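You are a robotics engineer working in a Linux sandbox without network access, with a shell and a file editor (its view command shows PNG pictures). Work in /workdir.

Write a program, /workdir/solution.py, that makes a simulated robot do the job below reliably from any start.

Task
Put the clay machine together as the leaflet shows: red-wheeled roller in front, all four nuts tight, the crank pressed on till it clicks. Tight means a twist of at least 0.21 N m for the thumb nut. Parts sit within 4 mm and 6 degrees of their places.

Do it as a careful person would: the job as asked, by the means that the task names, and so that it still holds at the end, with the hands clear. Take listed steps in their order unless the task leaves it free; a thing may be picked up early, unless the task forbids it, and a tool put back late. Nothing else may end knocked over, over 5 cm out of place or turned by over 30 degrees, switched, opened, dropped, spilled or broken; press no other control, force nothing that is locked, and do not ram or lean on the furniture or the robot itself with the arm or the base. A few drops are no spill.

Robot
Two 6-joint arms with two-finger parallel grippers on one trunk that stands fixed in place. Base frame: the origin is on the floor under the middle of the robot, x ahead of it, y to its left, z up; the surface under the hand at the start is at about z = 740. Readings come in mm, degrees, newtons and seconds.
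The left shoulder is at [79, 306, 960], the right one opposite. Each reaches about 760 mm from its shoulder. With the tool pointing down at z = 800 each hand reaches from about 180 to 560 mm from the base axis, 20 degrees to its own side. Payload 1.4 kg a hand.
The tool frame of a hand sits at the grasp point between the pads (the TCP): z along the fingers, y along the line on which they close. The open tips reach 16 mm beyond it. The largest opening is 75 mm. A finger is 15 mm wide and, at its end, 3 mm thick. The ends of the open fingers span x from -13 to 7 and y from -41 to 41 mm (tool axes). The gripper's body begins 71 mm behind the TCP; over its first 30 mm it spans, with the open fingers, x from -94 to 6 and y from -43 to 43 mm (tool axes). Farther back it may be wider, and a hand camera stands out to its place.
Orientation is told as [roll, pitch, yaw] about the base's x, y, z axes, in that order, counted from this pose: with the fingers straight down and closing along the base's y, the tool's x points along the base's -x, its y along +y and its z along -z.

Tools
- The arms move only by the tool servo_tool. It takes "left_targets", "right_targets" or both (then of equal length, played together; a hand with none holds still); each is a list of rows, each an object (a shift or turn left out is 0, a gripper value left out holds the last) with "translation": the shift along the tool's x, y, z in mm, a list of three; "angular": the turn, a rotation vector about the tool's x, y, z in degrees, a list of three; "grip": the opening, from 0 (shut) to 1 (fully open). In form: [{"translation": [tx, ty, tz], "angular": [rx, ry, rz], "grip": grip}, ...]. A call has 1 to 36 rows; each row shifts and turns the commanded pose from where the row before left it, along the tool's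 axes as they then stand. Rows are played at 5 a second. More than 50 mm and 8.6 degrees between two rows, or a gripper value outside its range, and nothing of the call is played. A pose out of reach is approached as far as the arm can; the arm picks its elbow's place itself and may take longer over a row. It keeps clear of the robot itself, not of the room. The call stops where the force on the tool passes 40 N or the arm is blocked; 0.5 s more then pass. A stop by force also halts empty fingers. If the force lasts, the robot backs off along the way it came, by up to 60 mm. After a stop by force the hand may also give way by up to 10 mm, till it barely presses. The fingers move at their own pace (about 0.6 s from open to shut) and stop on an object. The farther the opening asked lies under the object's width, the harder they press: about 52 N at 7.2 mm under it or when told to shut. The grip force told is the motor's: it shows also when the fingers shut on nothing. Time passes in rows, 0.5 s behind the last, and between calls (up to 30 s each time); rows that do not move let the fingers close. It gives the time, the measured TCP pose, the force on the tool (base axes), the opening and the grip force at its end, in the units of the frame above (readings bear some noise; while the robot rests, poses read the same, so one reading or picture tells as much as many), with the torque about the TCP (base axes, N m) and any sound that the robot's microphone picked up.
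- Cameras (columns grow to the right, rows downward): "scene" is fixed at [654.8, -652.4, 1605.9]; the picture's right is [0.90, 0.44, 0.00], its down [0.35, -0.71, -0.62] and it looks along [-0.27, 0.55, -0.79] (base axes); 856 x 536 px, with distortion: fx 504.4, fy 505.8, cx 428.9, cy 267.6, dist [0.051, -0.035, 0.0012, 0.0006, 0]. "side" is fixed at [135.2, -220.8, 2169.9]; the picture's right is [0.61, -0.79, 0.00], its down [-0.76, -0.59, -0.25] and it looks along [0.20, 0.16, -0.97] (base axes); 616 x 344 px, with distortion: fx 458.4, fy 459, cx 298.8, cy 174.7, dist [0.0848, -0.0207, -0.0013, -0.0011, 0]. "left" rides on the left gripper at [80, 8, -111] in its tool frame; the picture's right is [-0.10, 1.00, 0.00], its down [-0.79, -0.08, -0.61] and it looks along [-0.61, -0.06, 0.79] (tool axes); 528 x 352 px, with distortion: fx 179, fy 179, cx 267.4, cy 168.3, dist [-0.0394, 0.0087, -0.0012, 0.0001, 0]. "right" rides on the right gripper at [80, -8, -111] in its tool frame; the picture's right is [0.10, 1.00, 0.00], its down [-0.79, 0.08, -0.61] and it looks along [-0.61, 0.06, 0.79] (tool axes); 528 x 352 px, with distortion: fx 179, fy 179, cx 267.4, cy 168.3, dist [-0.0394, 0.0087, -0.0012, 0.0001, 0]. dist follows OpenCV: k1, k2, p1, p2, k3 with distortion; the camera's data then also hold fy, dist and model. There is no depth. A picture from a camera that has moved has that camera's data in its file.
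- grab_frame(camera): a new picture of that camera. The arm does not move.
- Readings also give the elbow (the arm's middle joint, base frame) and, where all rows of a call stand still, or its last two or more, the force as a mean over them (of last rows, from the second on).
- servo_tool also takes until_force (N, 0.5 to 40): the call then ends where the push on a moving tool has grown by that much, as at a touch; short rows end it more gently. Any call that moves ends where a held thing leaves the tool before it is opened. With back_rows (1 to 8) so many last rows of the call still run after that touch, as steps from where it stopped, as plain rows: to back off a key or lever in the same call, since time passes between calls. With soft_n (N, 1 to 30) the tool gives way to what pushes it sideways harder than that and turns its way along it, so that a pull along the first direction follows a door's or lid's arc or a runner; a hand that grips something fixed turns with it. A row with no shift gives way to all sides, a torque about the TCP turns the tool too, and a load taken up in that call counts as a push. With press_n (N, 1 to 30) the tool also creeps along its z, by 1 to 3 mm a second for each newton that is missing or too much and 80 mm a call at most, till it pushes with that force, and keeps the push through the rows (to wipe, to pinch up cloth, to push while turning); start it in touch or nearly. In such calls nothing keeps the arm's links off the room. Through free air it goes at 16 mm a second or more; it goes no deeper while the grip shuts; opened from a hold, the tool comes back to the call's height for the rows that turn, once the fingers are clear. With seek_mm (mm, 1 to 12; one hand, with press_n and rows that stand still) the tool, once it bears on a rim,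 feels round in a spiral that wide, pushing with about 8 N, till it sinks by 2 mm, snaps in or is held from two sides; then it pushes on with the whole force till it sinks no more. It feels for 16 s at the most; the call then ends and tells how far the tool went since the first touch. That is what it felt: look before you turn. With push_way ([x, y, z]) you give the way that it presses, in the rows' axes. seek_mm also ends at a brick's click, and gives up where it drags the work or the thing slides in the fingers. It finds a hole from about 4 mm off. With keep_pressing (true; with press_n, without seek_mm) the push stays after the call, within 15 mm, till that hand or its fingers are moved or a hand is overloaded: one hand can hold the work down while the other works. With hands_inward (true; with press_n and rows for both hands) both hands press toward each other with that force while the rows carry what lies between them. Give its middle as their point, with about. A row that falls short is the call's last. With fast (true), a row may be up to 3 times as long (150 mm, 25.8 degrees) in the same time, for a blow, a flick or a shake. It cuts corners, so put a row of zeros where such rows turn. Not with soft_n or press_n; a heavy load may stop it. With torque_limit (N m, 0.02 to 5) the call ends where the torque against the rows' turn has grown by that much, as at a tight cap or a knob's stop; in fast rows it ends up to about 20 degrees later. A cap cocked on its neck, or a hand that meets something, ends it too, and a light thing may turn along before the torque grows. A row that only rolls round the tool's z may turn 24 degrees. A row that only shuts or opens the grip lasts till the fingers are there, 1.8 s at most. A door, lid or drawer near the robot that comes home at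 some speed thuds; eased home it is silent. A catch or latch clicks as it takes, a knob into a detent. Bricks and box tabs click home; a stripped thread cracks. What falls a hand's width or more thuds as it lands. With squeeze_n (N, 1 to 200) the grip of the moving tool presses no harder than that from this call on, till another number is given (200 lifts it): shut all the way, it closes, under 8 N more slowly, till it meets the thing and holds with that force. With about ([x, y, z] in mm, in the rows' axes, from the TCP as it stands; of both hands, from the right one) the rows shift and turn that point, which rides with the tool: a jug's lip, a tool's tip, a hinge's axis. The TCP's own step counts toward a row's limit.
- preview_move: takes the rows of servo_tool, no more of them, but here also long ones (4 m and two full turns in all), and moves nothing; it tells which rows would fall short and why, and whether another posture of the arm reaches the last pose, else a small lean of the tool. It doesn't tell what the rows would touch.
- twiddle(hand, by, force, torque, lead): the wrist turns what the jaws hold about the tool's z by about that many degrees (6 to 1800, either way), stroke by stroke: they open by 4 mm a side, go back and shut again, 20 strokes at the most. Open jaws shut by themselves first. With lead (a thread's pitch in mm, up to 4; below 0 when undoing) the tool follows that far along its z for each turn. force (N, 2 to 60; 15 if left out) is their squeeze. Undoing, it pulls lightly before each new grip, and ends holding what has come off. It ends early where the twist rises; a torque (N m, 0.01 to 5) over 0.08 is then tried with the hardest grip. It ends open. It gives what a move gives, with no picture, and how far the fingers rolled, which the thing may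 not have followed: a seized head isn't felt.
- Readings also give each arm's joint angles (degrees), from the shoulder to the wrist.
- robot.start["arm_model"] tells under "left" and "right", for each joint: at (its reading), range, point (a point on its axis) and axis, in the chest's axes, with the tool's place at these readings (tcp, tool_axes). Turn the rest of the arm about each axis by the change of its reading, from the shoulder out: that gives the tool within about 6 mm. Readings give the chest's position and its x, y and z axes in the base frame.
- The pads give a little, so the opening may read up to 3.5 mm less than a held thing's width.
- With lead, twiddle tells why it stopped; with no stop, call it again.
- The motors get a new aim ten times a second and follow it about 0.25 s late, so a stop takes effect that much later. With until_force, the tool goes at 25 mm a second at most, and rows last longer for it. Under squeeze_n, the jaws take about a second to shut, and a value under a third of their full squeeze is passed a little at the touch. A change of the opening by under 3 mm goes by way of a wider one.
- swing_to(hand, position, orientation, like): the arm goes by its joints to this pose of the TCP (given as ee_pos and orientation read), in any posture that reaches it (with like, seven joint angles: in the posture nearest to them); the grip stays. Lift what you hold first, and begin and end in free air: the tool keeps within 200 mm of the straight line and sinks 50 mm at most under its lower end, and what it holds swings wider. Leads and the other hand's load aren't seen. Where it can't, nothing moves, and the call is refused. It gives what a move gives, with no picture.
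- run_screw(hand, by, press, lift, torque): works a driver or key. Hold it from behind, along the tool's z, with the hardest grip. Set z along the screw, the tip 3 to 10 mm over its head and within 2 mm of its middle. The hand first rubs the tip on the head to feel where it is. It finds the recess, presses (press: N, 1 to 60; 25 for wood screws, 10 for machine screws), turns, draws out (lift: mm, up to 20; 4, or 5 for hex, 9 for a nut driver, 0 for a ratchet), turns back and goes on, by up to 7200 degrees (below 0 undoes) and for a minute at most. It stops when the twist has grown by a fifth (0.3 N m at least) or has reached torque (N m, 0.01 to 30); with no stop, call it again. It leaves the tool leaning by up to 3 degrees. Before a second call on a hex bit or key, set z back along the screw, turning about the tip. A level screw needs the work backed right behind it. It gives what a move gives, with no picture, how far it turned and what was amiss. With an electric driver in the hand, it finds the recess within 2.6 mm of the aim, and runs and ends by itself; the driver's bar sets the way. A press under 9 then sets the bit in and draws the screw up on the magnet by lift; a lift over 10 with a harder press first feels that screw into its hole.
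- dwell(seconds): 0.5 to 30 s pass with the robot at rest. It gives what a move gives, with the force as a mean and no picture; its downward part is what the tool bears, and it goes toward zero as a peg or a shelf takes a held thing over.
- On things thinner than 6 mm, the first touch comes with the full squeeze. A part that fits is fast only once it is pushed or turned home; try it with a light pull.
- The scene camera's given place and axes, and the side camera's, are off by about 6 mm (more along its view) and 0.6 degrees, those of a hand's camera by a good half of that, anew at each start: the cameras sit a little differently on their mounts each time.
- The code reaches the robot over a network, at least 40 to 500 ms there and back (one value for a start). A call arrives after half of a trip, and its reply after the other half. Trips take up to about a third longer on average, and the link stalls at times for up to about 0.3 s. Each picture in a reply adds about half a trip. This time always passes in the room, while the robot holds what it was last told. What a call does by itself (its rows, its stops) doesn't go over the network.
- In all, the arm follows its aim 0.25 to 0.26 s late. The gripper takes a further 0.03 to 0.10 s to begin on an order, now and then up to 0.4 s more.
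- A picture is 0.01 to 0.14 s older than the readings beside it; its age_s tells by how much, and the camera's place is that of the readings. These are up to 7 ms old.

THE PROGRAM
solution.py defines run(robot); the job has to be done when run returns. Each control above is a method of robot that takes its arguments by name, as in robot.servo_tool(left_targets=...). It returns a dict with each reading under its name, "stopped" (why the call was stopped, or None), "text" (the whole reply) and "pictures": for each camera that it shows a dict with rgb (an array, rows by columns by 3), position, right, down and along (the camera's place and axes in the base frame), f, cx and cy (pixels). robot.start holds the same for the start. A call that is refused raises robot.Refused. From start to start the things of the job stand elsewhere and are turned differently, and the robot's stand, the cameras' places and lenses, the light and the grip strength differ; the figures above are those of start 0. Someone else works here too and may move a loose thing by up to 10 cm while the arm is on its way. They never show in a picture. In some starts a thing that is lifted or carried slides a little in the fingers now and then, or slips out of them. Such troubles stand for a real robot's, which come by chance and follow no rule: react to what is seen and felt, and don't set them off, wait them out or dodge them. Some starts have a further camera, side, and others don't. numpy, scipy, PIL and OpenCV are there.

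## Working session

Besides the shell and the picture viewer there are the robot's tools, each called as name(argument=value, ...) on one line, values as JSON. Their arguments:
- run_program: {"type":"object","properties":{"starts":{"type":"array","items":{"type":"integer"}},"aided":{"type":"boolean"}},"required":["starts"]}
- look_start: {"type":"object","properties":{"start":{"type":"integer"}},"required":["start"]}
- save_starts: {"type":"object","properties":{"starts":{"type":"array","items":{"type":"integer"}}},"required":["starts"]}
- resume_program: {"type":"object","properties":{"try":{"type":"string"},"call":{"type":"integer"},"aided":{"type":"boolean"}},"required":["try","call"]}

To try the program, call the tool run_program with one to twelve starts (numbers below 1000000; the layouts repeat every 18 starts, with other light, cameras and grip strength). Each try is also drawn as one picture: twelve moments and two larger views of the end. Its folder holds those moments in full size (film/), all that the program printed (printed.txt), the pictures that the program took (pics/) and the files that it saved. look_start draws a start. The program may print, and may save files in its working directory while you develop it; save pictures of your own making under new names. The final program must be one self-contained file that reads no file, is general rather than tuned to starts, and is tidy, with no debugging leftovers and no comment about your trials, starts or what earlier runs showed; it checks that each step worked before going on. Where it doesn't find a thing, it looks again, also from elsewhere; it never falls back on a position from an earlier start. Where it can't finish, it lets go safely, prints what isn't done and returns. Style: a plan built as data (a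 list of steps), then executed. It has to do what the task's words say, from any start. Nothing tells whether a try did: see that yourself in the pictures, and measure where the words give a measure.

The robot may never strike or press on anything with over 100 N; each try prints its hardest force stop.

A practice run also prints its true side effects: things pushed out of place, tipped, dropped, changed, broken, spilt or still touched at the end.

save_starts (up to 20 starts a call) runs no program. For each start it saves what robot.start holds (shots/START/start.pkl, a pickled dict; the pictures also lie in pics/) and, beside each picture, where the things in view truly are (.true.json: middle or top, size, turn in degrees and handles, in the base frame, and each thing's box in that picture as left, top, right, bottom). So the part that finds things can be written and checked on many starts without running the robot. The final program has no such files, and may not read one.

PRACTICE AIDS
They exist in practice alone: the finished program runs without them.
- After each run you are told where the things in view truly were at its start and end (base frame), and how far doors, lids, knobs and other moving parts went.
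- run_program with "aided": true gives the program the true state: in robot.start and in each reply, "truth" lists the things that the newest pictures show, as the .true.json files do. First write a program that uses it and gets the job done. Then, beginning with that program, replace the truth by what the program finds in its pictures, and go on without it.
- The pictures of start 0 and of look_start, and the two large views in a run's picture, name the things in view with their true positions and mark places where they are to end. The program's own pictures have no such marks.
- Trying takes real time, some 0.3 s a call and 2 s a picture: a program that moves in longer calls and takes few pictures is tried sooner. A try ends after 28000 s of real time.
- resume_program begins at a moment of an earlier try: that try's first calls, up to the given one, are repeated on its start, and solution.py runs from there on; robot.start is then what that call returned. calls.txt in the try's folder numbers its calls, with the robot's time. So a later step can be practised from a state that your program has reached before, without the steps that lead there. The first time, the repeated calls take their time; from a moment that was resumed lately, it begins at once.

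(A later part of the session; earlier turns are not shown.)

```bash
cd /workdir && cat src/32_calibration.py src/35_finding.py src/40_hand.py
```

```text
# ---------------------------------------------------------------- where the hand truly is

class Calibration:
    """Learns, from sightings of the machine's frame, how one arm differs from its readings.

    The unknowns are the place of the arm's base, each joint's offset, scale and play, and the tool's seat.
    """

    BASE, OFFSET, SCALE, PLAY, SEAT = (slice(6 * i, 6 * i + 6) for i in range(5))
    USUAL = np.r_[np.zeros(12), [0.008, 0.01, 0.005, 0, 0, 0], [-0.18, -0.08, 0, 0, -0.08, -0.12], np.zeros(6)]
    SPREAD = np.r_[spread([11, 11, 7], [0.3, 0.3, 0.8]), [1.2, 1.2, 1.2, 4, 4, 4], [0.008] * 6,
                   [0.1, 0.06, 0.03, 0.05, 0.1, 0.1], spread(0.8, 0.3)]

    def __init__(self, linkage, pivot):
        self.linkage, self.pivot = linkage, pivot
        self.levers = np.radians(linkage.jacobian(linkage.zero)[:3])
        self.values = self.USUAL.copy()
        self.covariance = np.diag(self.SPREAD ** 2)
        self.sightings = []

    def ends(self, values):
        """The base's and the seat's corrections; the base takes back most of what the offsets shift the tool by."""
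        base = self.pivot @ nudge(values[self.BASE]) @ inverse(self.pivot)
        return pose(-self.levers @ values[self.OFFSET]) @ base, nudge(values[self.SEAT])

    def true_angles(self, angles, slack, values):
        return (angles + values[self.OFFSET] + values[self.SCALE] * (angles - self.linkage.zero)
                + values[self.PLAY] * slack)

    def tool(self, angles, slack=0, values=None):
        """The tool's true pose for read joint angles; slack tells on which side each joint's play lies."""
        values = self.values if values is None else values
        base, seat = self.ends(values)
        return base @ self.linkage.forward(self.true_angles(angles, slack, values)) @ seat

    def angles(self, tool, slack=0):
        """The joint readings at which the tool truly has the given pose."""
        values, zero = self.values, self.linkage.zero
        base, seat = self.ends(values)
        true = self.linkage.solve(inverse(base) @ tool @ inverse(seat))
        return zero + (true - zero - values[self.OFFSET] - values[self.PLAY] * slack) / (1 + values[self.SCALE])

    def slopes(self, angles, slack, held):
        """Where things at the poses held (tool axes) lie, and how that changes with each unknown."""
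        places = self.tool(angles, slack) @ held
        backs = np.linalg.inv(places)
        changes = [as_six(backs @ self.tool(angles, slack, self.values + step) @ held) / step.sum()
                   for step in np.diag(self.SPREAD * 1e-3)]
        return places, np.stack(changes, -1)

    def doubt(self, angles, slack, held):
        """The covariance, in its own axes, of the place of a thing that is seen from the tool."""
        slope = self.slopes(angles, slack, held)[1]
        return slope @ self.covariance @ slope.T + self.jitter(slope)

    def jitter(self, slopes):
        loose = 0.07 * slopes[..., self.OFFSET]
        return loose @ np.swapaxes(loose, -1, -2) + np.diag(spread(0.3, 0.06) ** 2)

    def learn(self, angles, slack, held, covariance, place):
        """Takes in that a thing at a known place was seen at the pose held, in the tool's axes."""
        self.sightings.append((angles, slack, held, 3 * covariance, inverse(place)))
        angles, slack, held, covariances, backs = map(np.array, zip(*self.sightings))
        trust = np.ones(len(angles))
        for round_ in range(5):
            places, slopes = self.slopes(angles, slack, held)
            misses = as_six(backs @ places)
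            weights = np.linalg.inv(covariances + self.jitter(slopes))
            if round_ > 1:
                trust = 1 / (1 + np.einsum("ni,nij,nj->n", misses, weights, misses) / 15)
            weighted = trust[:, None, None] * np.swapaxes(slopes, 1, 2) @ weights
            self.covariance = np.linalg.inv((weighted @ slopes).sum(0) + np.diag(self.SPREAD ** -2))
            pull = np.einsum("nij,nj->i", weighted, misses) + (self.values - self.USUAL) / self.SPREAD ** 2
            self.values = self.values - self.covariance @ pull
# ---------------------------------------------------------------- finding things on the table

def table_search(view, shape, centre, reach, yaws, keep=2):
    """The most promising level places of a shape near a point."""
    back = inverse(view.camera)
    step = 2.2 * carry(back, centre)[2] / view.focal[0]
    grid = lattice(span(reach, step), span(reach, step), [0])
    found = []
    for yaw in yaws:
        place = back @ flat_pose(*centre, yaw)
        points, tangents = view.visible_edges(shape, place)
        if len(points) >= 12:
            some = thin_out(len(points), 120)
            seen = carry(place, points[some])
            pixels = view.project(seen + (grid @ back[:3, :3].T)[:, None])
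            scores = view.edge_score(pixels, view.normals(seen, tangents[some] @ place[:3, :3].T), 2.0)
            found.append((scores.max(), flat_pose(*(centre + grid[scores.argmax()]), yaw)))
    return [place for _, place in sorted(found, key=lambda pair: -pair[0])[:keep]]


def frames_in(view):
    """Places at which the frame fits the teal patches of a picture, each with its score."""
    red, green, blue = np.moveaxis(view.rgb.astype(float), -1, 0)
    teal = (green - red > 0.22 * green + 3) & (blue > 0.7 * green) & (blue < 1.25 * green)
    teal = cv2.morphologyEx(teal.astype(np.uint8) * view.free, cv2.MORPH_CLOSE, np.ones((3, 3)))
    _, _, sizes, middles = cv2.connectedComponentsWithStats(teal)
    for patch in 1 + np.argsort(-sizes[1:, cv2.CC_STAT_AREA])[:3]:
        ray, eye = view.camera[:3, :3] @ view.rays(middles[patch])[0], view.camera[:3, 3]
        centre = eye + ray * (TABLE + 25 - eye[2]) / ray[2] - 25 * EZ
        if ray[2] < 0 and np.hypot(*centre[:2]) < 850:
            for guess in table_search(view, FRAME.shape, centre, 45, np.arange(-70, 71, 5)):
                for shift in (0, -18, 18):
                    fit = fit_shape(view, FRAME.shape, inverse(view.camera) @ guess @ pose((0, shift, 0)),
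                                    spread([20, 20, 1], [0.3, 0.3, 10]))
                    if fit.score > 0.45:
                        yield fit.score, levelled(view.camera @ fit.place, TABLE)


def leaflet_in(views, frame):
    """The place, behind the frame, at which the leaflet's outline fits the pictures best."""
    centre, yaws = carry(frame, (270, 0, 0)), yaw_of(frame) + span(12, 3)
    places = [place for view in views for place in table_search(view, LEAFLET.shape, centre, 170, yaws, 1)]

    def fits(place):
        return [fit_shape(view, LEAFLET.shape, inverse(view.camera) @ place, spread([6, 6, 2], [0.3, 0.3, 2]))
                for view in views]

    best = max(map(fits, places), key=lambda found: sum(max(fit.support, 0) for fit in found))
    fit, view = max(zip(best, views), key=lambda pair: pair[0].support)
    return levelled(view.camera @ fit.place, TABLE)


def ramp(values, low, high):
    return np.clip((values - low) / (high - low), 0, 1)


def tints_of(view, frame):
    """How clearly each pixel has each of the parts' colours, judged against the table's."""
    logs = np.log(cv2.GaussianBlur(view.rgb.astype(np.float32), (0, 0), 0.6) + 8)
    ground = carry(inverse(view.camera) @ frame, lattice(np.arange(-220, 170, 8), span(450, 8), [0]))
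    ground = ground[view.shows(ground)]
    table = view.sample(logs, view.project(ground)) if len(ground) > 30 else logs[view.free > 0]
    red, green, blue = np.moveaxis(logs - np.median(table, axis=0), -1, 0)
    light, warm, yellow = (red + green + blue) / 3, red - green, green - blue
    plain = ramp(abs(warm), 0.25, 0.12) * ramp(abs(yellow + 0.04), 0.3, 0.16)
    return {"red": ramp(warm, 0.35, 0.6), "blue": ramp(yellow, -0.22, -0.42), "brass": ramp(yellow, 0.32, 0.48),
            "teal": ramp(warm, -0.25, -0.42) * ramp(yellow, -0.35, -0.2), "dark": plain * ramp(light, -0.35, -0.6),
            "pale": plain * ramp(light, -0.1, 0.15), "grey": plain * ramp(light, -1.0, -0.6),
            "table": plain * ramp(abs(light), 0.6, 0.35)}


def paint_share(view, place, colour, spots):
    """How well the picture has a colour at the spots of a part that lies at a place (camera axes)."""
    spots = carry(place, spots)
    spots = spots[view.shows(spots)]
    return view.sample(view.tints[colour], view.project(spots)).mean() if len(spots) else 0.5


def surround(kind):
    """Spots on the table all around a part."""
    angles, low, high = np.arange(24) * np.pi / 12, kind.shape.low, kind.shape.high
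    ring = (low + high)[:2] / 2 + np.c_[np.cos(angles), np.sin(angles)] * ((high - low)[:2] / 2 + 22)
    return np.c_[ring, np.full(len(ring), -kind.rest)]


@cache
def outline_of(kind):
    """Points and directions of a part's outline as it is seen from above."""
    eye = np.array([0, 0, 5000.0])
    points, tangents = kind.shape.contours(eye)
    keep = (abs(points[:, 2] - kind.top) < 1) & (abs(tangents[:, 2]) < 0.5) & ~kind.shape.hides(eye, points)
    some = np.flatnonzero(keep)[thin_out(keep.sum(), 48)]
    return points[some], tangents[some]


def likely_places(view, kind, area, reach):
    """Slides a part's outline and colour over the table as the picture shows it; gives the best level places.

    The search covers reach (x, y) millimetres to either side of the pose area.
    """
    cell, pad = 3, 38
    rows, columns = (2 * (np.array(reach) // cell + pad) + 1).astype(int)
    grid = lattice((np.arange(rows) - rows // 2) * cell, (np.arange(columns) - columns // 2) * cell, [kind.rest + kind.top])
    plane = inverse(view.camera) @ area
    seen = carry(plane, grid)
    shown = np.flatnonzero(view.shows(seen) & (np.linalg.norm(seen, axis=1) < 4.5 * view.focal[0]))
    if len(shown) < 100:
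        return []
    pixels = view.project(seen[shown])
    slopes = [view.project(seen[shown] + plane[:3, axis]) - pixels for axis in (0, 1)]
    layers = np.zeros((9, rows * columns), np.float32)
    for way, angle in enumerate(np.arange(8) * np.pi / 8):
        along = np.cos(angle) * slopes[0] + np.sin(angle) * slopes[1]
        layers[way, shown] = view.edge_score(pixels[:, None], along[:, None, ::-1] * [-1, 1], 1.6)
    layers[8, shown] = view.tints[kind.paint[0]][tuple(np.rint(pixels[:, ::-1]).astype(int).T)]
    layers = layers.reshape(9, rows, columns)

    def gather(ways, points):
        total = np.zeros((rows - 2 * pad, columns - 2 * pad), np.float32)
        for way, (i, j) in zip(ways, np.rint(points[:, :2] / cell).astype(int)):
            total += layers[way, pad + i:rows - pad + i, pad + j:columns - pad + j]
        return total / len(points)

    points, tangents = outline_of(kind)
    step = np.degrees(6 / np.linalg.norm(points[:, :2], axis=1).max())
    yaws, scores = np.arange(0, 360 / len(kind.turns), step), []
    for yaw in yaws:
        rotation = turn(EZ, yaw).T
        ways = np.rint(np.arctan2(*(tangents @ rotation)[:, 1::-1].T) * 8 / np.pi).astype(int) % 8
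        scores.append((gather(ways, points @ rotation) + 0.05) * gather([8] * len(points), kind.paint[1] @ rotation))
    best, turned = np.max(scores, axis=0), np.argmax(scores, axis=0)
    places = []
    while len(places) < kind.count + 2 and best.max() > 0.11:
        i, j = np.unravel_index(best.argmax(), best.shape)
        places.append(area @ flat_pose(*grid[(i + pad) * columns + j + pad, :2], kind.rest, yaws[turned[i, j]]))
        best[max(i - 6, 0):i + 7, max(j - 6, 0):j + 7] = 0
    return places


def parts_in(view, kinds, area, reach, standing):
    """Loose parts that a picture seems to show, each with how convincing it is; standing things may hide them."""
    back = inverse(view.camera)
    screens = [(thing.kind.shape, back @ thing.place) for thing in standing]
    for kind in kinds:
        for place in likely_places(view, kind, area, reach):
            if not any(Thing(kind, place).overlaps(thing, 4 if thing.kind is LEAFLET else -1) for thing in standing):
                fit = max((fit_shape(view, kind.shape, back @ place @ flat_pose(0, 0, 0, flip),
                                     spread([6, 6, 1.5], [0.7, 0.7, 5]), screens)
                           for flip in ((0, 180) if kind is COVER else (0,))), key=lambda fit: fit.support)
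                whole = len(view.visible_edges(kind.shape, fit.place, whole=True)[0])
                merit = (fit.score - 0.3) * min(fit.count / (0.8 * whole + 4), 1) ** 2
                merit *= paint_share(view, fit.place, *kind.paint)
                if kind.paint[0] not in ("red", "blue"):
                    merit *= ramp(paint_share(view, fit.place, "table", surround(kind)), 0.3, 0.55)
                if merit > 0.04:
                    yield merit, Thing(kind, levelled(view.camera @ fit.place, TABLE + kind.rest))


def alike(a, b):
    """Whether two sightings may be of one and the same part."""
    period = 360 / len(a.kind.turns)
    twist = abs(wrap((yaw_of(a.place) - yaw_of(b.place)) * 360 / period)) * period / 360
    return a.kind is b.kind and a.distance(b.place) < 18 and twist < 12


def agree_on(sightings, wanted):
    """The most convincing parts that do not overlap; wanted gives the number of each kind."""
    groups = []
    for merit, thing in sorted(sightings, key=lambda sighting: -sighting[0]):
        group = next((group for group in groups if alike(group[0][1], thing)), None)
        if group is None:
            groups.append(group := [])
        group.append((merit, thing))
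    chosen = []
    for merit, thing in sorted(((sum(merit * 0.6 ** rank for rank, (merit, _) in enumerate(group)), group[0][1])
                                for group in groups), key=lambda pair: -pair[0]):
        thing.merit = merit  # dev
        room = sum(other.kind is thing.kind for other in chosen) < wanted[thing.kind]
        if merit > 0.13 and room and not any(thing.overlaps(other) for other in chosen):
            chosen.append(thing)
    return chosen
# ---------------------------------------------------------------- a hand with its camera

class Setback(Exception):
    """Something did not go as planned; the step may be tried again."""


def tool_pose(position, azimuth, pitch=0.0, roll=0.0):
    """The fingers point down, pitched forward toward the azimuth; roll tilts the line on which they close."""
    return pose(position, turn(EZ, azimuth) @ turn(EX, roll) @ turn(EY, -pitch) * [-1, 1, -1])


class Hand:
    """One arm, steered by where its tool truly is."""

    CRUISE = TABLE + 205

    def __init__(self, robot, side):
        self.robot, self.side = robot, side
        self.drive = Drive(robot, side)
        self.linkage = self.drive.linkage
        self.calibration = Calibration(self.linkage, pose((500, 0, TABLE)))
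        self.parked = np.array([-45, -12, 107, 69, 90, 0.0])
        self.load = self.grasped = self.held = self.hold = None
        view, outline = View(robot.start["pictures"][side]), finger_outline(self.drive.width)
        guess = inverse(view.camera) @ read_pose(robot.start, side)
        fits = [fit_shape(view, outline, guess, spread(3, 0.4), start=s) for s in sweep(view, outline, guess, 3.5, 0)]
        self.mount = max(fits, key=lambda fit: fit.score, default=Fit(guess)).place

    def tool(self):
        return self.calibration.tool(self.drive.angles, self.drive.slack)

    def distance(self, point):
        """How far a point lies from the axis on which the whole arm turns."""
        return np.linalg.norm((point - self.linkage.points[0])[:2])

    def load_place(self):
        return self.tool() @ self.held

    def look(self):
        view = View(self.robot.grab_frame(camera=self.side)["pictures"][self.side])
        view.camera = self.tool() @ inverse(self.mount)
        view.mask_gripper(self.mount, self.drive.width)
        return view

    def room(self, tools):
        """The degrees that each joint has left at these poses, as it is read and as it truly stands."""
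        low, high = self.linkage.limits.T + [[4, 4, 28, 4, 8, 4], [-98, -4, -25, -4, -8, -4]]
        angles = np.array([self.calibration.angles(tools), self.linkage.solve(tools)])
        return np.minimum(angles - low, high - angles).min(0)

    def strain(self, tools):
        """How near its limits the arm is at these poses: zero at ease, infinite where it must not go."""
        room = self.room(tools) / [32, 8, 20, 8, 8, 8]
        return np.where(room < 0, np.inf, 2 * np.maximum(1 - room, 0) ** 2).sum(-1)

    def within_reach(self, tool):
        """The pose, drawn in toward the shoulder and tilted outward as far as the arm needs."""
        inward = unit((self.linkage.points[0] - tool[:3, 3]) * [1, 1, 0])
        steps, tilts = lattice(np.arange(-60, 240, 5), np.arange(0, 41, 2.5)).T
        rotations = Rotation.from_rotvec(np.outer(tilts, np.cross(EZ, inward)), degrees=True).as_matrix()
        choices = poses(tool[:3, 3] + np.outer(steps, inward), rotations @ tool[:3, :3])
        return choices[np.argmin(self.strain(choices) + abs(steps) / 25 + tilts / 8)]

    def line(self, start, end, pace):
        """Joint angles that take the tool straight from pose to pose, at about pace millimetres a row."""
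        first, last = self.calibration.angles(np.array([start, end]))
        count = max(np.linalg.norm(end[:3, 3] - start[:3, 3]) / pace, abs(last - first).max() / 6)
        share = eased(int(count) + 3)[:, None]
        arc = self.calibration.tool(first + share * (last - first))
        straight = start[:3, 3] + share * (end[:3, 3] - start[:3, 3])
        allowed = np.minimum(self.room(arc), 0) - 1
        for bow in np.linspace(0, 1, 6):
            tools = poses(straight + bow * (arc[:, :3, 3] - straight), arc[:, :3, :3])
            if (self.room(tools) > allowed).all():
                break
        return self.calibration.angles(tools, np.clip((last - first) / 0.3, -1, 1))

    def curve(self, tools):
        """Joint angles for a close sequence of poses."""
        return self.calibration.angles(tools, np.clip(np.gradient(self.calibration.angles(tools), axis=0) / 0.1, -1, 1))

    def glide(self, *targets, pace=10.0, grip=None, free=True):
        """Moves straight through the targets."""
        if self.room(np.array(targets)).min() < -2.5:
            raise Setback(f"the {self.side} arm cannot reach there")
        if self.drive.adrift:
            self.drive.anchor()
        corners = [self.tool(), *targets]
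        path = np.vstack([self.line(a, b, pace) for a, b in zip(corners, corners[1:])])
        if not self.drive.follow(path, grip, free):
            raise Setback(f"the {self.side} arm was stopped ({self.drive.reply['stopped']})")

    def travel(self, target, grip=None):
        """Goes to a pose high over everything that stands on the table."""
        hanging = 0 if self.load is None else -carry(target @ self.held, self.load.kind.shape.points)[:, 2].min() + target[2, 3]
        height = self.CRUISE + max(0, hanging - 35)
        corners = [self.within_reach(lifted(end, height - end[2, 3])) for end in (self.tool(), target)
                   if end[2, 3] < height - 15]
        self.glide(*corners, target, pace=25, grip=grip)

    def park(self):
        self.travel(self.calibration.tool(self.parked))

    def grip(self, width, **options):
        self.drive.send([self.drive.aim] * 2, {0: width}, **options)
        return self.drive.width
```

```bash
cd /workdir && cat src/45_grasps.py src/50_bench.py
```

```text
# ---------------------------------------------------------------- choosing how to take a part

PITCHES = np.arange(-15, 46, 7.5)


@dataclass(eq=False)
class Grip:
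    tool: np.ndarray
    spot: np.ndarray
    azimuth: float
    pitch: float
    width: float

    def askew(self, skew, roll, gap=0.0):
        """The tool's pose when turned about the hold by skew and tilted across the jaws by roll."""
        about = pose(self.spot + 5 * EZ, turn(EZ, self.azimuth))
        raised = (self.width + gap) / 2 * abs(np.sin(np.radians(roll)))
        return lifted(about @ pose(rotation=turn(EZ, skew) @ turn(EX, roll)) @ inverse(about) @ self.tool, 0.7 * raised)


@cache
def grips_of(holds):
    """All ways to use these holds: the tool's pose in the part's axes, the hold and the pitch."""
    grips = []
    for (spot, azimuth, width), pitch in product(holds, PITCHES):
        tool = tool_pose((0, 0, 0), azimuth, pitch)
        drop = -carry(tool, np.vstack(finger_sections(0, 1)))[:, 2].min()
        tool[:3, 3] = spot + drop * EZ - 0.15 * pitch * turn(EZ, azimuth)[:, 0]
        grips.append(Grip(tool, np.array(spot, float), azimuth, pitch, width))
    return grips


def clearance(points, things):
    return min([30.0, *(thing.gap(points) for thing in things)])


def crowding(gap, wanted):
    return np.inf if gap < 0.2 * wanted else max(0.0, 1 - gap / wanted) ** 2 * 3


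def cheapest(costs, extra, most=40):
    """The lowest sum of a known cost and one that is dear to find out, and its index."""
    best, choice = np.inf, None
    for index in np.argsort(costs)[:most]:
        if costs[index] >= best:
            break
        total = costs[index] + extra(index)
        if total < best:
            best, choice = total, index
    return best, choice


@dataclass(eq=False)
class Way:
    """A tool pose for taking or setting down a part, with the part's place and what speaks against it."""

    cost: float = np.inf
    tool: np.ndarray = None
    place: np.ndarray = None
    opening: float = 75.0


def way_to_take(hand, thing, grip, others):
    kind = thing.kind
    tilts = list(product(span(kind.skew, 9), span(max(16, kind.lean), 4)))
    places = np.array([thing.place @ flat_pose(0, 0, 0, angle) for angle in kind.turns])
    tools = (places[:, None] @ np.array([grip.askew(*tilt) for tilt in tilts])).reshape(-1, 4, 4)
    skews, rolls = np.tile(tilts, (len(places), 1)).T
    costs = hand.strain(tools) + (skews / 22) ** 2 + (rolls / 9) ** 2
    needed = grip.width / np.cos(np.radians(skews)) + 24 * abs(np.tan(np.radians(skews)))
    openings = np.minimum(needed + kind.opening, 75).round()

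    def crowded(index):
        points = carry(tools[index], gripper_points(openings[index]))
        body = points[np.linalg.norm(points - tools[index, :3, 3], axis=1) > 60]
        swung = carry(tools[index] @ inverse(grip.askew(0, rolls[index])), kind.shape.points[::5])
        return (crowding(min(clearance(points, others), thing.gap(body), body[:, 2].min() - TABLE), 12)
                + 4 * (skews[index] != 0 and clearance(swung, others) < 2))

    cost, index = cheapest(costs, crowded)
    return Way() if index is None else Way(cost, tools[index], places[index // len(tilts)], openings[index])


def way_to_set(hand, kind, grip, goal, others, rise):
    """The best way to bring a part straight down to its goal from rise mm above it."""
    rolls = span(kind.lean, 2)
    places = np.array([goal @ flat_pose(0, 0, 0, angle) for angle in kind.turns])
    tools = (places[:, None] @ np.array([grip.askew(0, roll) for roll in rolls])).reshape(-1, 4, 4)
    costs = np.maximum(hand.strain(tools), hand.strain(lifted(tools, rise))) + np.tile(rolls / 7, len(places)) ** 2

    def crowded(index):
        points = carry(tools[index], gripper_points(round(grip.width + 6)))
        body = points[points[:, 2] > tools[index, 2, 3] + 12]
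        return crowding(min(clearance(body, others), body[:, 2].min() - TABLE), 8)

    cost, index = cheapest(costs, crowded)
    return Way() if index is None else Way(cost, tools[index], places[index // len(rolls)])


@dataclass(eq=False)
class Carry:
    """One trip of a part in one hand; spot is a free place on the table, if it does not go to the machine."""

    cost: float
    hand: Hand = None
    thing: Thing = None
    grip: Grip = None
    spot: np.ndarray = None


def free_spots(thing, others, ground):
    """Level places for a part, within the ground that is known to be table and well clear of other things."""
    low, high = ground.min_bound, ground.max_bound
    spots = []
    for x, y, yaw in lattice(np.arange(low[0], high[0], 30), np.arange(low[1], high[1], 30), np.arange(0, 360, 30)):
        place = flat_pose(x, y, TABLE + thing.kind.rest, yaw)
        outline = carry(place, thing.kind.shape.points[::6])
        if (outline[:, :2] @ ground.equations[:, :2].T + ground.equations[:, 2]).max() < 0:
            if clearance(outline, others) > 22:
                spots.append(place)
    return np.array(spots).reshape(-1, 4, 4)


def plan_carry(hands, thing, holds, others, setting, ground):
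    """The first trip of the best way to the machine: straight there, or by a stop on the table.

    setting(hand, grip) gives the cost of fitting the part with that grip.
    """
    options = list(product(hands, grips_of(holds)))
    habit = np.array([((grip.pitch - 20) / 30) ** 2 + np.hypot(*grip.spot[:2]) / 50 for _, grip in options])
    taking = habit + [way_to_take(hand, thing, grip, others).cost for hand, grip in options]
    proper = len(grips_of(thing.kind.holds))
    fitting = habit + [setting(hand, grip) if grip in grips_of(holds)[:proper] else np.inf for hand, grip in options]
    best = np.argmin(taking + fitting)
    direct = Carry(taking[best] + fitting[best], options[best][0], thing, options[best][1])
    detour = taking.min() + fitting.min() + 3
    spots = free_spots(thing, others, ground) if detour < direct.cost else []
    if len(spots) == 0:
        return direct
    there = np.array([hand.strain(spots @ grip.tool) for hand, grip in options])
    first, second = there + taking[:, None], there + fitting[:, None]

    def crowded(index):
        ends = options[first[:, index].argmin()], options[second[:, index].argmin()]
        return sum(way_to_take(hand, Thing(thing.kind, spots[index]), grip, others).cost for hand, grip in ends)

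    trips = np.linalg.norm(spots[:, :2, 3] - thing.place[:2, 3], axis=1) / 400
    cost, index = cheapest(first.min(0) + second.min(0) + trips + 3, crowded)
    if cost >= direct.cost:
        return direct
    hand, grip = options[first[:, index].argmin()]
    return Carry(cost, hand, thing, grip, spots[index])
# ---------------------------------------------------------------- keeping track of the table

# Where a hand looks: a point in the machine's axes, then the hand's swing, pitch and distance.
BEARINGS = [((0, 10, 50), 0, 20, 205), ((0, 10, 50), 65, 15, 170), ((0, 10, 50), -60, 20, 170)]
LOOKOUTS = [((x, side * y, 0), 0, pitch, 215) for side in (1, -1) for x, y, pitch in ((0, 260, 0), (-160, 200, -5))]


class Bench:
    """The two hands, and what they know about the things on the table."""

    def __init__(self, robot):
        self.robot = robot
        self.hands = [Hand(robot, side) for side in ("left", "right")]
        self.fixed = {name: View(picture).camera for name, picture in robot.start["pictures"].items()
                      if name not in ("left", "right")}
        self.things, self.phantoms = [], []
        self.frame = self.ground = None

    def get_ready(self):
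        """Finds the frame, shows it to the hands from several sides, and finds the loose parts."""
        views = self.find_frame()
        self.things += [self.frame, Thing(LEAFLET, leaflet_in(views, self.frame.place), True)]
        self.hands = [hand for hand in self.hands if hand.distance(self.frame.place[:3, 3]) < 760]
        for hand in self.hands:
            for spot in BEARINGS:
                self.look_at(hand, *spot)
            views += [self.look_at(hand, *spot) for spot in LOOKOUTS if self.nearest_hand(spot[0]) is hand]
        self.take_stock(views)
        self.ground = ConvexHull(np.vstack([thing.points()[:, :2] for thing in self.things if thing.kind is not LEAFLET]))

    def overview(self):
        """New pictures from the cameras that are fixed in the room."""
        views = {name: View(self.robot.grab_frame(camera=name)["pictures"][name]) for name in self.fixed}
        for name, view in views.items():
            view.camera = self.fixed[name]
        return views

    def find_frame(self):
        """Places the frame, and lines the fixed cameras up with it; gives their pictures."""
        views = [(name, View(self.robot.start["pictures"][name])) for name in self.fixed]
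        for hand in self.hands:
            hand.park()
        views += self.overview().items()
        found = [(score, name, place) for name, view in views for score, place in frames_in(view)]
        for hand, heading in product(self.hands, (-30, 0, 35)):
            if not found:
                self.make_way(hand)
                hand.travel(hand.calibration.tool(np.r_[-heading * np.sign(hand.linkage.points[0, 1]), hand.parked[1:]]))
                found = [(score, hand.side, place) for score, place in frames_in(hand.look())]
        if not found:
            raise Setback("the machine's frame is nowhere to be seen")
        found.sort(key=lambda sighting: -sighting[0])
        self.robot.note(frames=found)  # dev
        self.frame = Thing(FRAME, found[0][2], True)
        for name in self.fixed:
            agreeing = [place for _, camera, place in found if camera == name and self.frame.distance(place) < 60]
            if agreeing:
                self.fixed[name] = self.frame.place @ inverse(agreeing[0]) @ self.fixed[name]
        for name, view in views:
            view.camera = self.fixed[name]
        return [view for _, view in views]

    def others(self, *things):
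        """All that stands or lies, but for the given things."""
        return [other for other in self.things if other not in things and all(other is not hand.load for hand in self.hands)]

    def nearest_hand(self, point):
        return min(self.hands, key=lambda hand: hand.distance(carry(self.frame.place, point)))

    def make_way(self, hand=None):
        """Takes the other hand out of the way of this one."""
        for other in self.hands:
            if other is not hand and abs(other.drive.angles - other.parked)[0] > 3:
                other.park()

    def screens(self, hand, view, *things):
        """What may hide things from a camera, as shapes with their places in the camera's axes."""
        back = inverse(view.camera)
        near = [(other.kind.shape, back @ other.place) for other in self.others(*things)
                if other.kind is not LEAFLET and other.distance(things[0].place) < 200]
        return near + ([] if hand.load in (None, *things) else [(hand.load.kind.shape, hand.mount @ hand.held)])

    def refit(self, hand, view, shape, place, screens, sigma):
        """Fits a shape near the place where it is believed to be; sigma is how far it may have moved."""
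        guess = inverse(view.camera) @ place
        doubt = hand.calibration.doubt(hand.drive.angles, hand.drive.slack, inverse(hand.mount) @ guess)
        doubt = 4 * doubt + np.diag(sigma ** 2)
        reach = 1.5 * np.degrees(np.sqrt(np.diag(doubt)[:3].max()) / np.linalg.norm(guess[:3, 3]))
        roll = 1.5 * np.degrees(np.sqrt(doubt[5, 5]))
        starts = [guess, *(sweep(view, shape, guess, min(reach, 12), min(roll, 9), screens) if reach > 1.2 else [])]
        return max((fit_shape(view, shape, guess, doubt, screens, start) for start in starts), key=lambda fit: fit.support)

    def learn(self, hand, view, fit, place, loose=0):
        hand.calibration.learn(hand.drive.angles, hand.drive.slack, inverse(hand.mount) @ fit.place,
                               fit.covariance + loose, place)
        view.camera = hand.tool() @ inverse(hand.mount)

    def observe(self, hand):
        """Takes a picture; where it shows the machine well, that tells where the hand truly is."""
        view = hand.look()
        snug = [thing for thing in self.others() if thing.fitted and thing.kind in (FRAME, BLOCK, KEEPER, BAR)]
        machine = Assembly((thing.kind.shape, inverse(self.frame.place) @ thing.place) for thing in snug)
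        fit = self.refit(hand, view, machine, self.frame.place, self.screens(hand, view, *snug), spread(1, 0.3))
        before = hand.tool()  # dev
        if fit.score > 0.42 and fit.count > 80:
            self.learn(hand, view, fit, self.frame.place)
        view.tints = tints_of(view, self.frame.place)
        self.robot.note(frame=(fit.score, fit.count), camera=view.camera, mount=hand.mount, moved=as_six(inverse(before) @ hand.tool()))  # dev
        return view

    def look_at(self, hand, point, swing, pitch, distance):
        """Takes a picture of a point (machine axes), with the hand swung sideways and pitched forward."""
        point = carry(self.frame.place, point)
        toward = point - hand.linkage.points[0]
        heading = np.degrees(np.arctan2(toward[1], toward[0]))
        self.make_way(hand)
        hand.travel(hand.within_reach(tool_pose(point, heading + swing, pitch) @ pose((-15, 0, -distance))))
        return self.observe(hand)

    def missing(self):
        """How many parts of each kind are not accounted for."""
        counts = {kind: kind.count - sum(thing.kind is kind for thing in self.things) for kind in PARTS}
        return {kind: count for kind, count in counts.items() if count > 0}

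    def take_stock(self, views):
        """Looks through pictures for the parts that are not accounted for."""
        wanted, sightings = self.missing(), []
        for view in views:
            view.tints = tints_of(view, self.frame.place)
            sightings += parts_in(view, wanted, self.frame.place @ pose((-20, 0, 0)), (290, 540), self.others())
        self.things += agree_on([(merit, thing) for merit, thing in sightings
                                 if sum(alike(thing, phantom) for phantom in self.phantoms) < 2], wanted)
        self.robot.note(stock=[(t.kind.name, t.place, t.merit) for t in self.things if t.kind in wanted and not t.fitted])  # dev

    def lose(self, thing):
        """Gives up the belief in a thing's place."""
        self.things.remove(thing)
        self.phantoms.append(thing)

    def search(self, kind):
        """Looks from one place after another until all parts of a kind are accounted for."""
        if kind in self.missing():
            self.make_way()
            self.take_stock(self.overview().values())
        for swing, spot in product((0, 40), LOOKOUTS):
            if kind in self.missing():
                self.take_stock([self.look_at(self.nearest_hand(spot[0]), spot[0], swing, *spot[2:])])

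    def locate(self, hand, view, thing, sigma):
        """Finds a lying part again in a picture."""
        kind, screens = thing.kind, self.screens(hand, view, thing)
        fit = self.refit(hand, view, kind.shape, thing.place, screens, sigma)
        if kind is COVER:
            reverse = self.refit(hand, view, kind.shape, thing.place @ flat_pose(0, 0, 0, 180), screens, sigma)
            self.robot.note(reverse=(fit.support, reverse.support))  # dev
            fit = reverse if reverse.support > 1.1 * fit.support else fit
        self.robot.note(part=(kind.name, fit.score, fit.count, view.camera @ fit.place), paint=paint_share(view, fit.place, *kind.paint))  # dev
        if fit.score + 0.15 * paint_share(view, fit.place, *kind.paint) < 0.47:
            return False
        level = np.diag(spread([99, 99, 0.4], [0.3, 0.3, 60]) ** 2)
        self.learn(hand, view, fit, levelled(view.camera @ fit.place, TABLE + kind.rest), level)
        lying = inverse(view.camera) @ levelled(view.camera @ fit.place, TABLE + kind.rest)
        fit = fit_shape(view, kind.shape, lying, spread([4, 4, 0.5], [0.3, 0.3, 2]), screens, fit.place, (1.2, 0.7))
        thing.place = levelled(view.camera @ fit.place, TABLE + kind.rest)
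        return True

    def check_load(self, hand, view):
        """Sees how the part sits between the pads, where it may have slid or swung."""
        shape, expected = hand.load.kind.shape, hand.mount @ hand.grasped
        down = unit(-hand.tool()[2, :3] * (1, 0, 1))
        pads = pose(rotation=np.c_[np.cross(EY, down), EY, down])
        within = inverse(hand.grasped) @ pads
        turned = np.kron(np.eye(2), within[:3, :3])
        turned[:3, 3:] = np.cross(np.eye(3), within[:3, 3]) @ within[:3, :3]
        rock = 2.5 if hand.hold.width > 30 else 0.6
        firm, loose = (turned @ np.diag(sigma ** 2) @ turned.T
                       for sigma in (spread([0.6, 0.3, 0.6], [rock, 0.5, rock]), spread([3, 0.4, 4], [rock, 7, rock])))

        def slide(x, z, swing):
            return hand.mount @ pads @ pose((x, 0, z), turn(EY, swing)) @ inverse(within)

        def merit(fit):
            drift = as_six(inverse(slide(0, 2, 0)) @ fit.place)
            return fit.support - drift @ np.linalg.solve(loose, drift)

        fit = fit_shape(view, shape, expected, firm, widths=(2, 1.2, 0.7))
        slid = max((fit_shape(view, shape, slide(0, 2, 0), loose, start=slide(*start))
                    for start in [*lattice([0], (0, 5, 10), (0, -8, 8)), *lattice((-4, 4), (-3, 4), [0])]), key=merit)
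        before = fit  # dev
        if slid.score > 0.35 and merit(slid) > 1.2 * fit.support + 3:
            fit, hand.grasped = slid, inverse(hand.mount) @ slid.place
        hand.held = inverse(hand.mount) @ fit.place
        self.robot.note(load=(hand.load.kind.name, fit.score, fit.count, hand.held, as_six(inverse(expected) @ fit.place), fit is slid, (before.support, slid.support), as_six(inverse(expected) @ slid.place)))  # dev
        return fit.score > 0.25

    def inspect(self, hand, thing, rise):
        """Where a part lies that was let go up to rise mm over its place in the machine."""
        view = self.observe(hand)
        guess, screens = inverse(view.camera) @ thing.place, self.screens(hand, view, thing)
        fits = [fit_shape(view, thing.kind.shape, guess @ pose((0, 0, height)), spread([1.2, 1.2, 5], [2, 2, 1.5]), screens)
                for height in np.arange(0, rise + 8, 8)]
        fit = max(fits, key=lambda fit: fit.support * (1.25 if fit is fits[0] else 1))
        self.robot.note(part=(thing.kind.name, fit.score, fit.count, view.camera @ fit.place), seen=as_six(inverse(guess) @ fit.place))  # dev
        return view.camera @ fit.place if fit.score > 0.35 else None
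```

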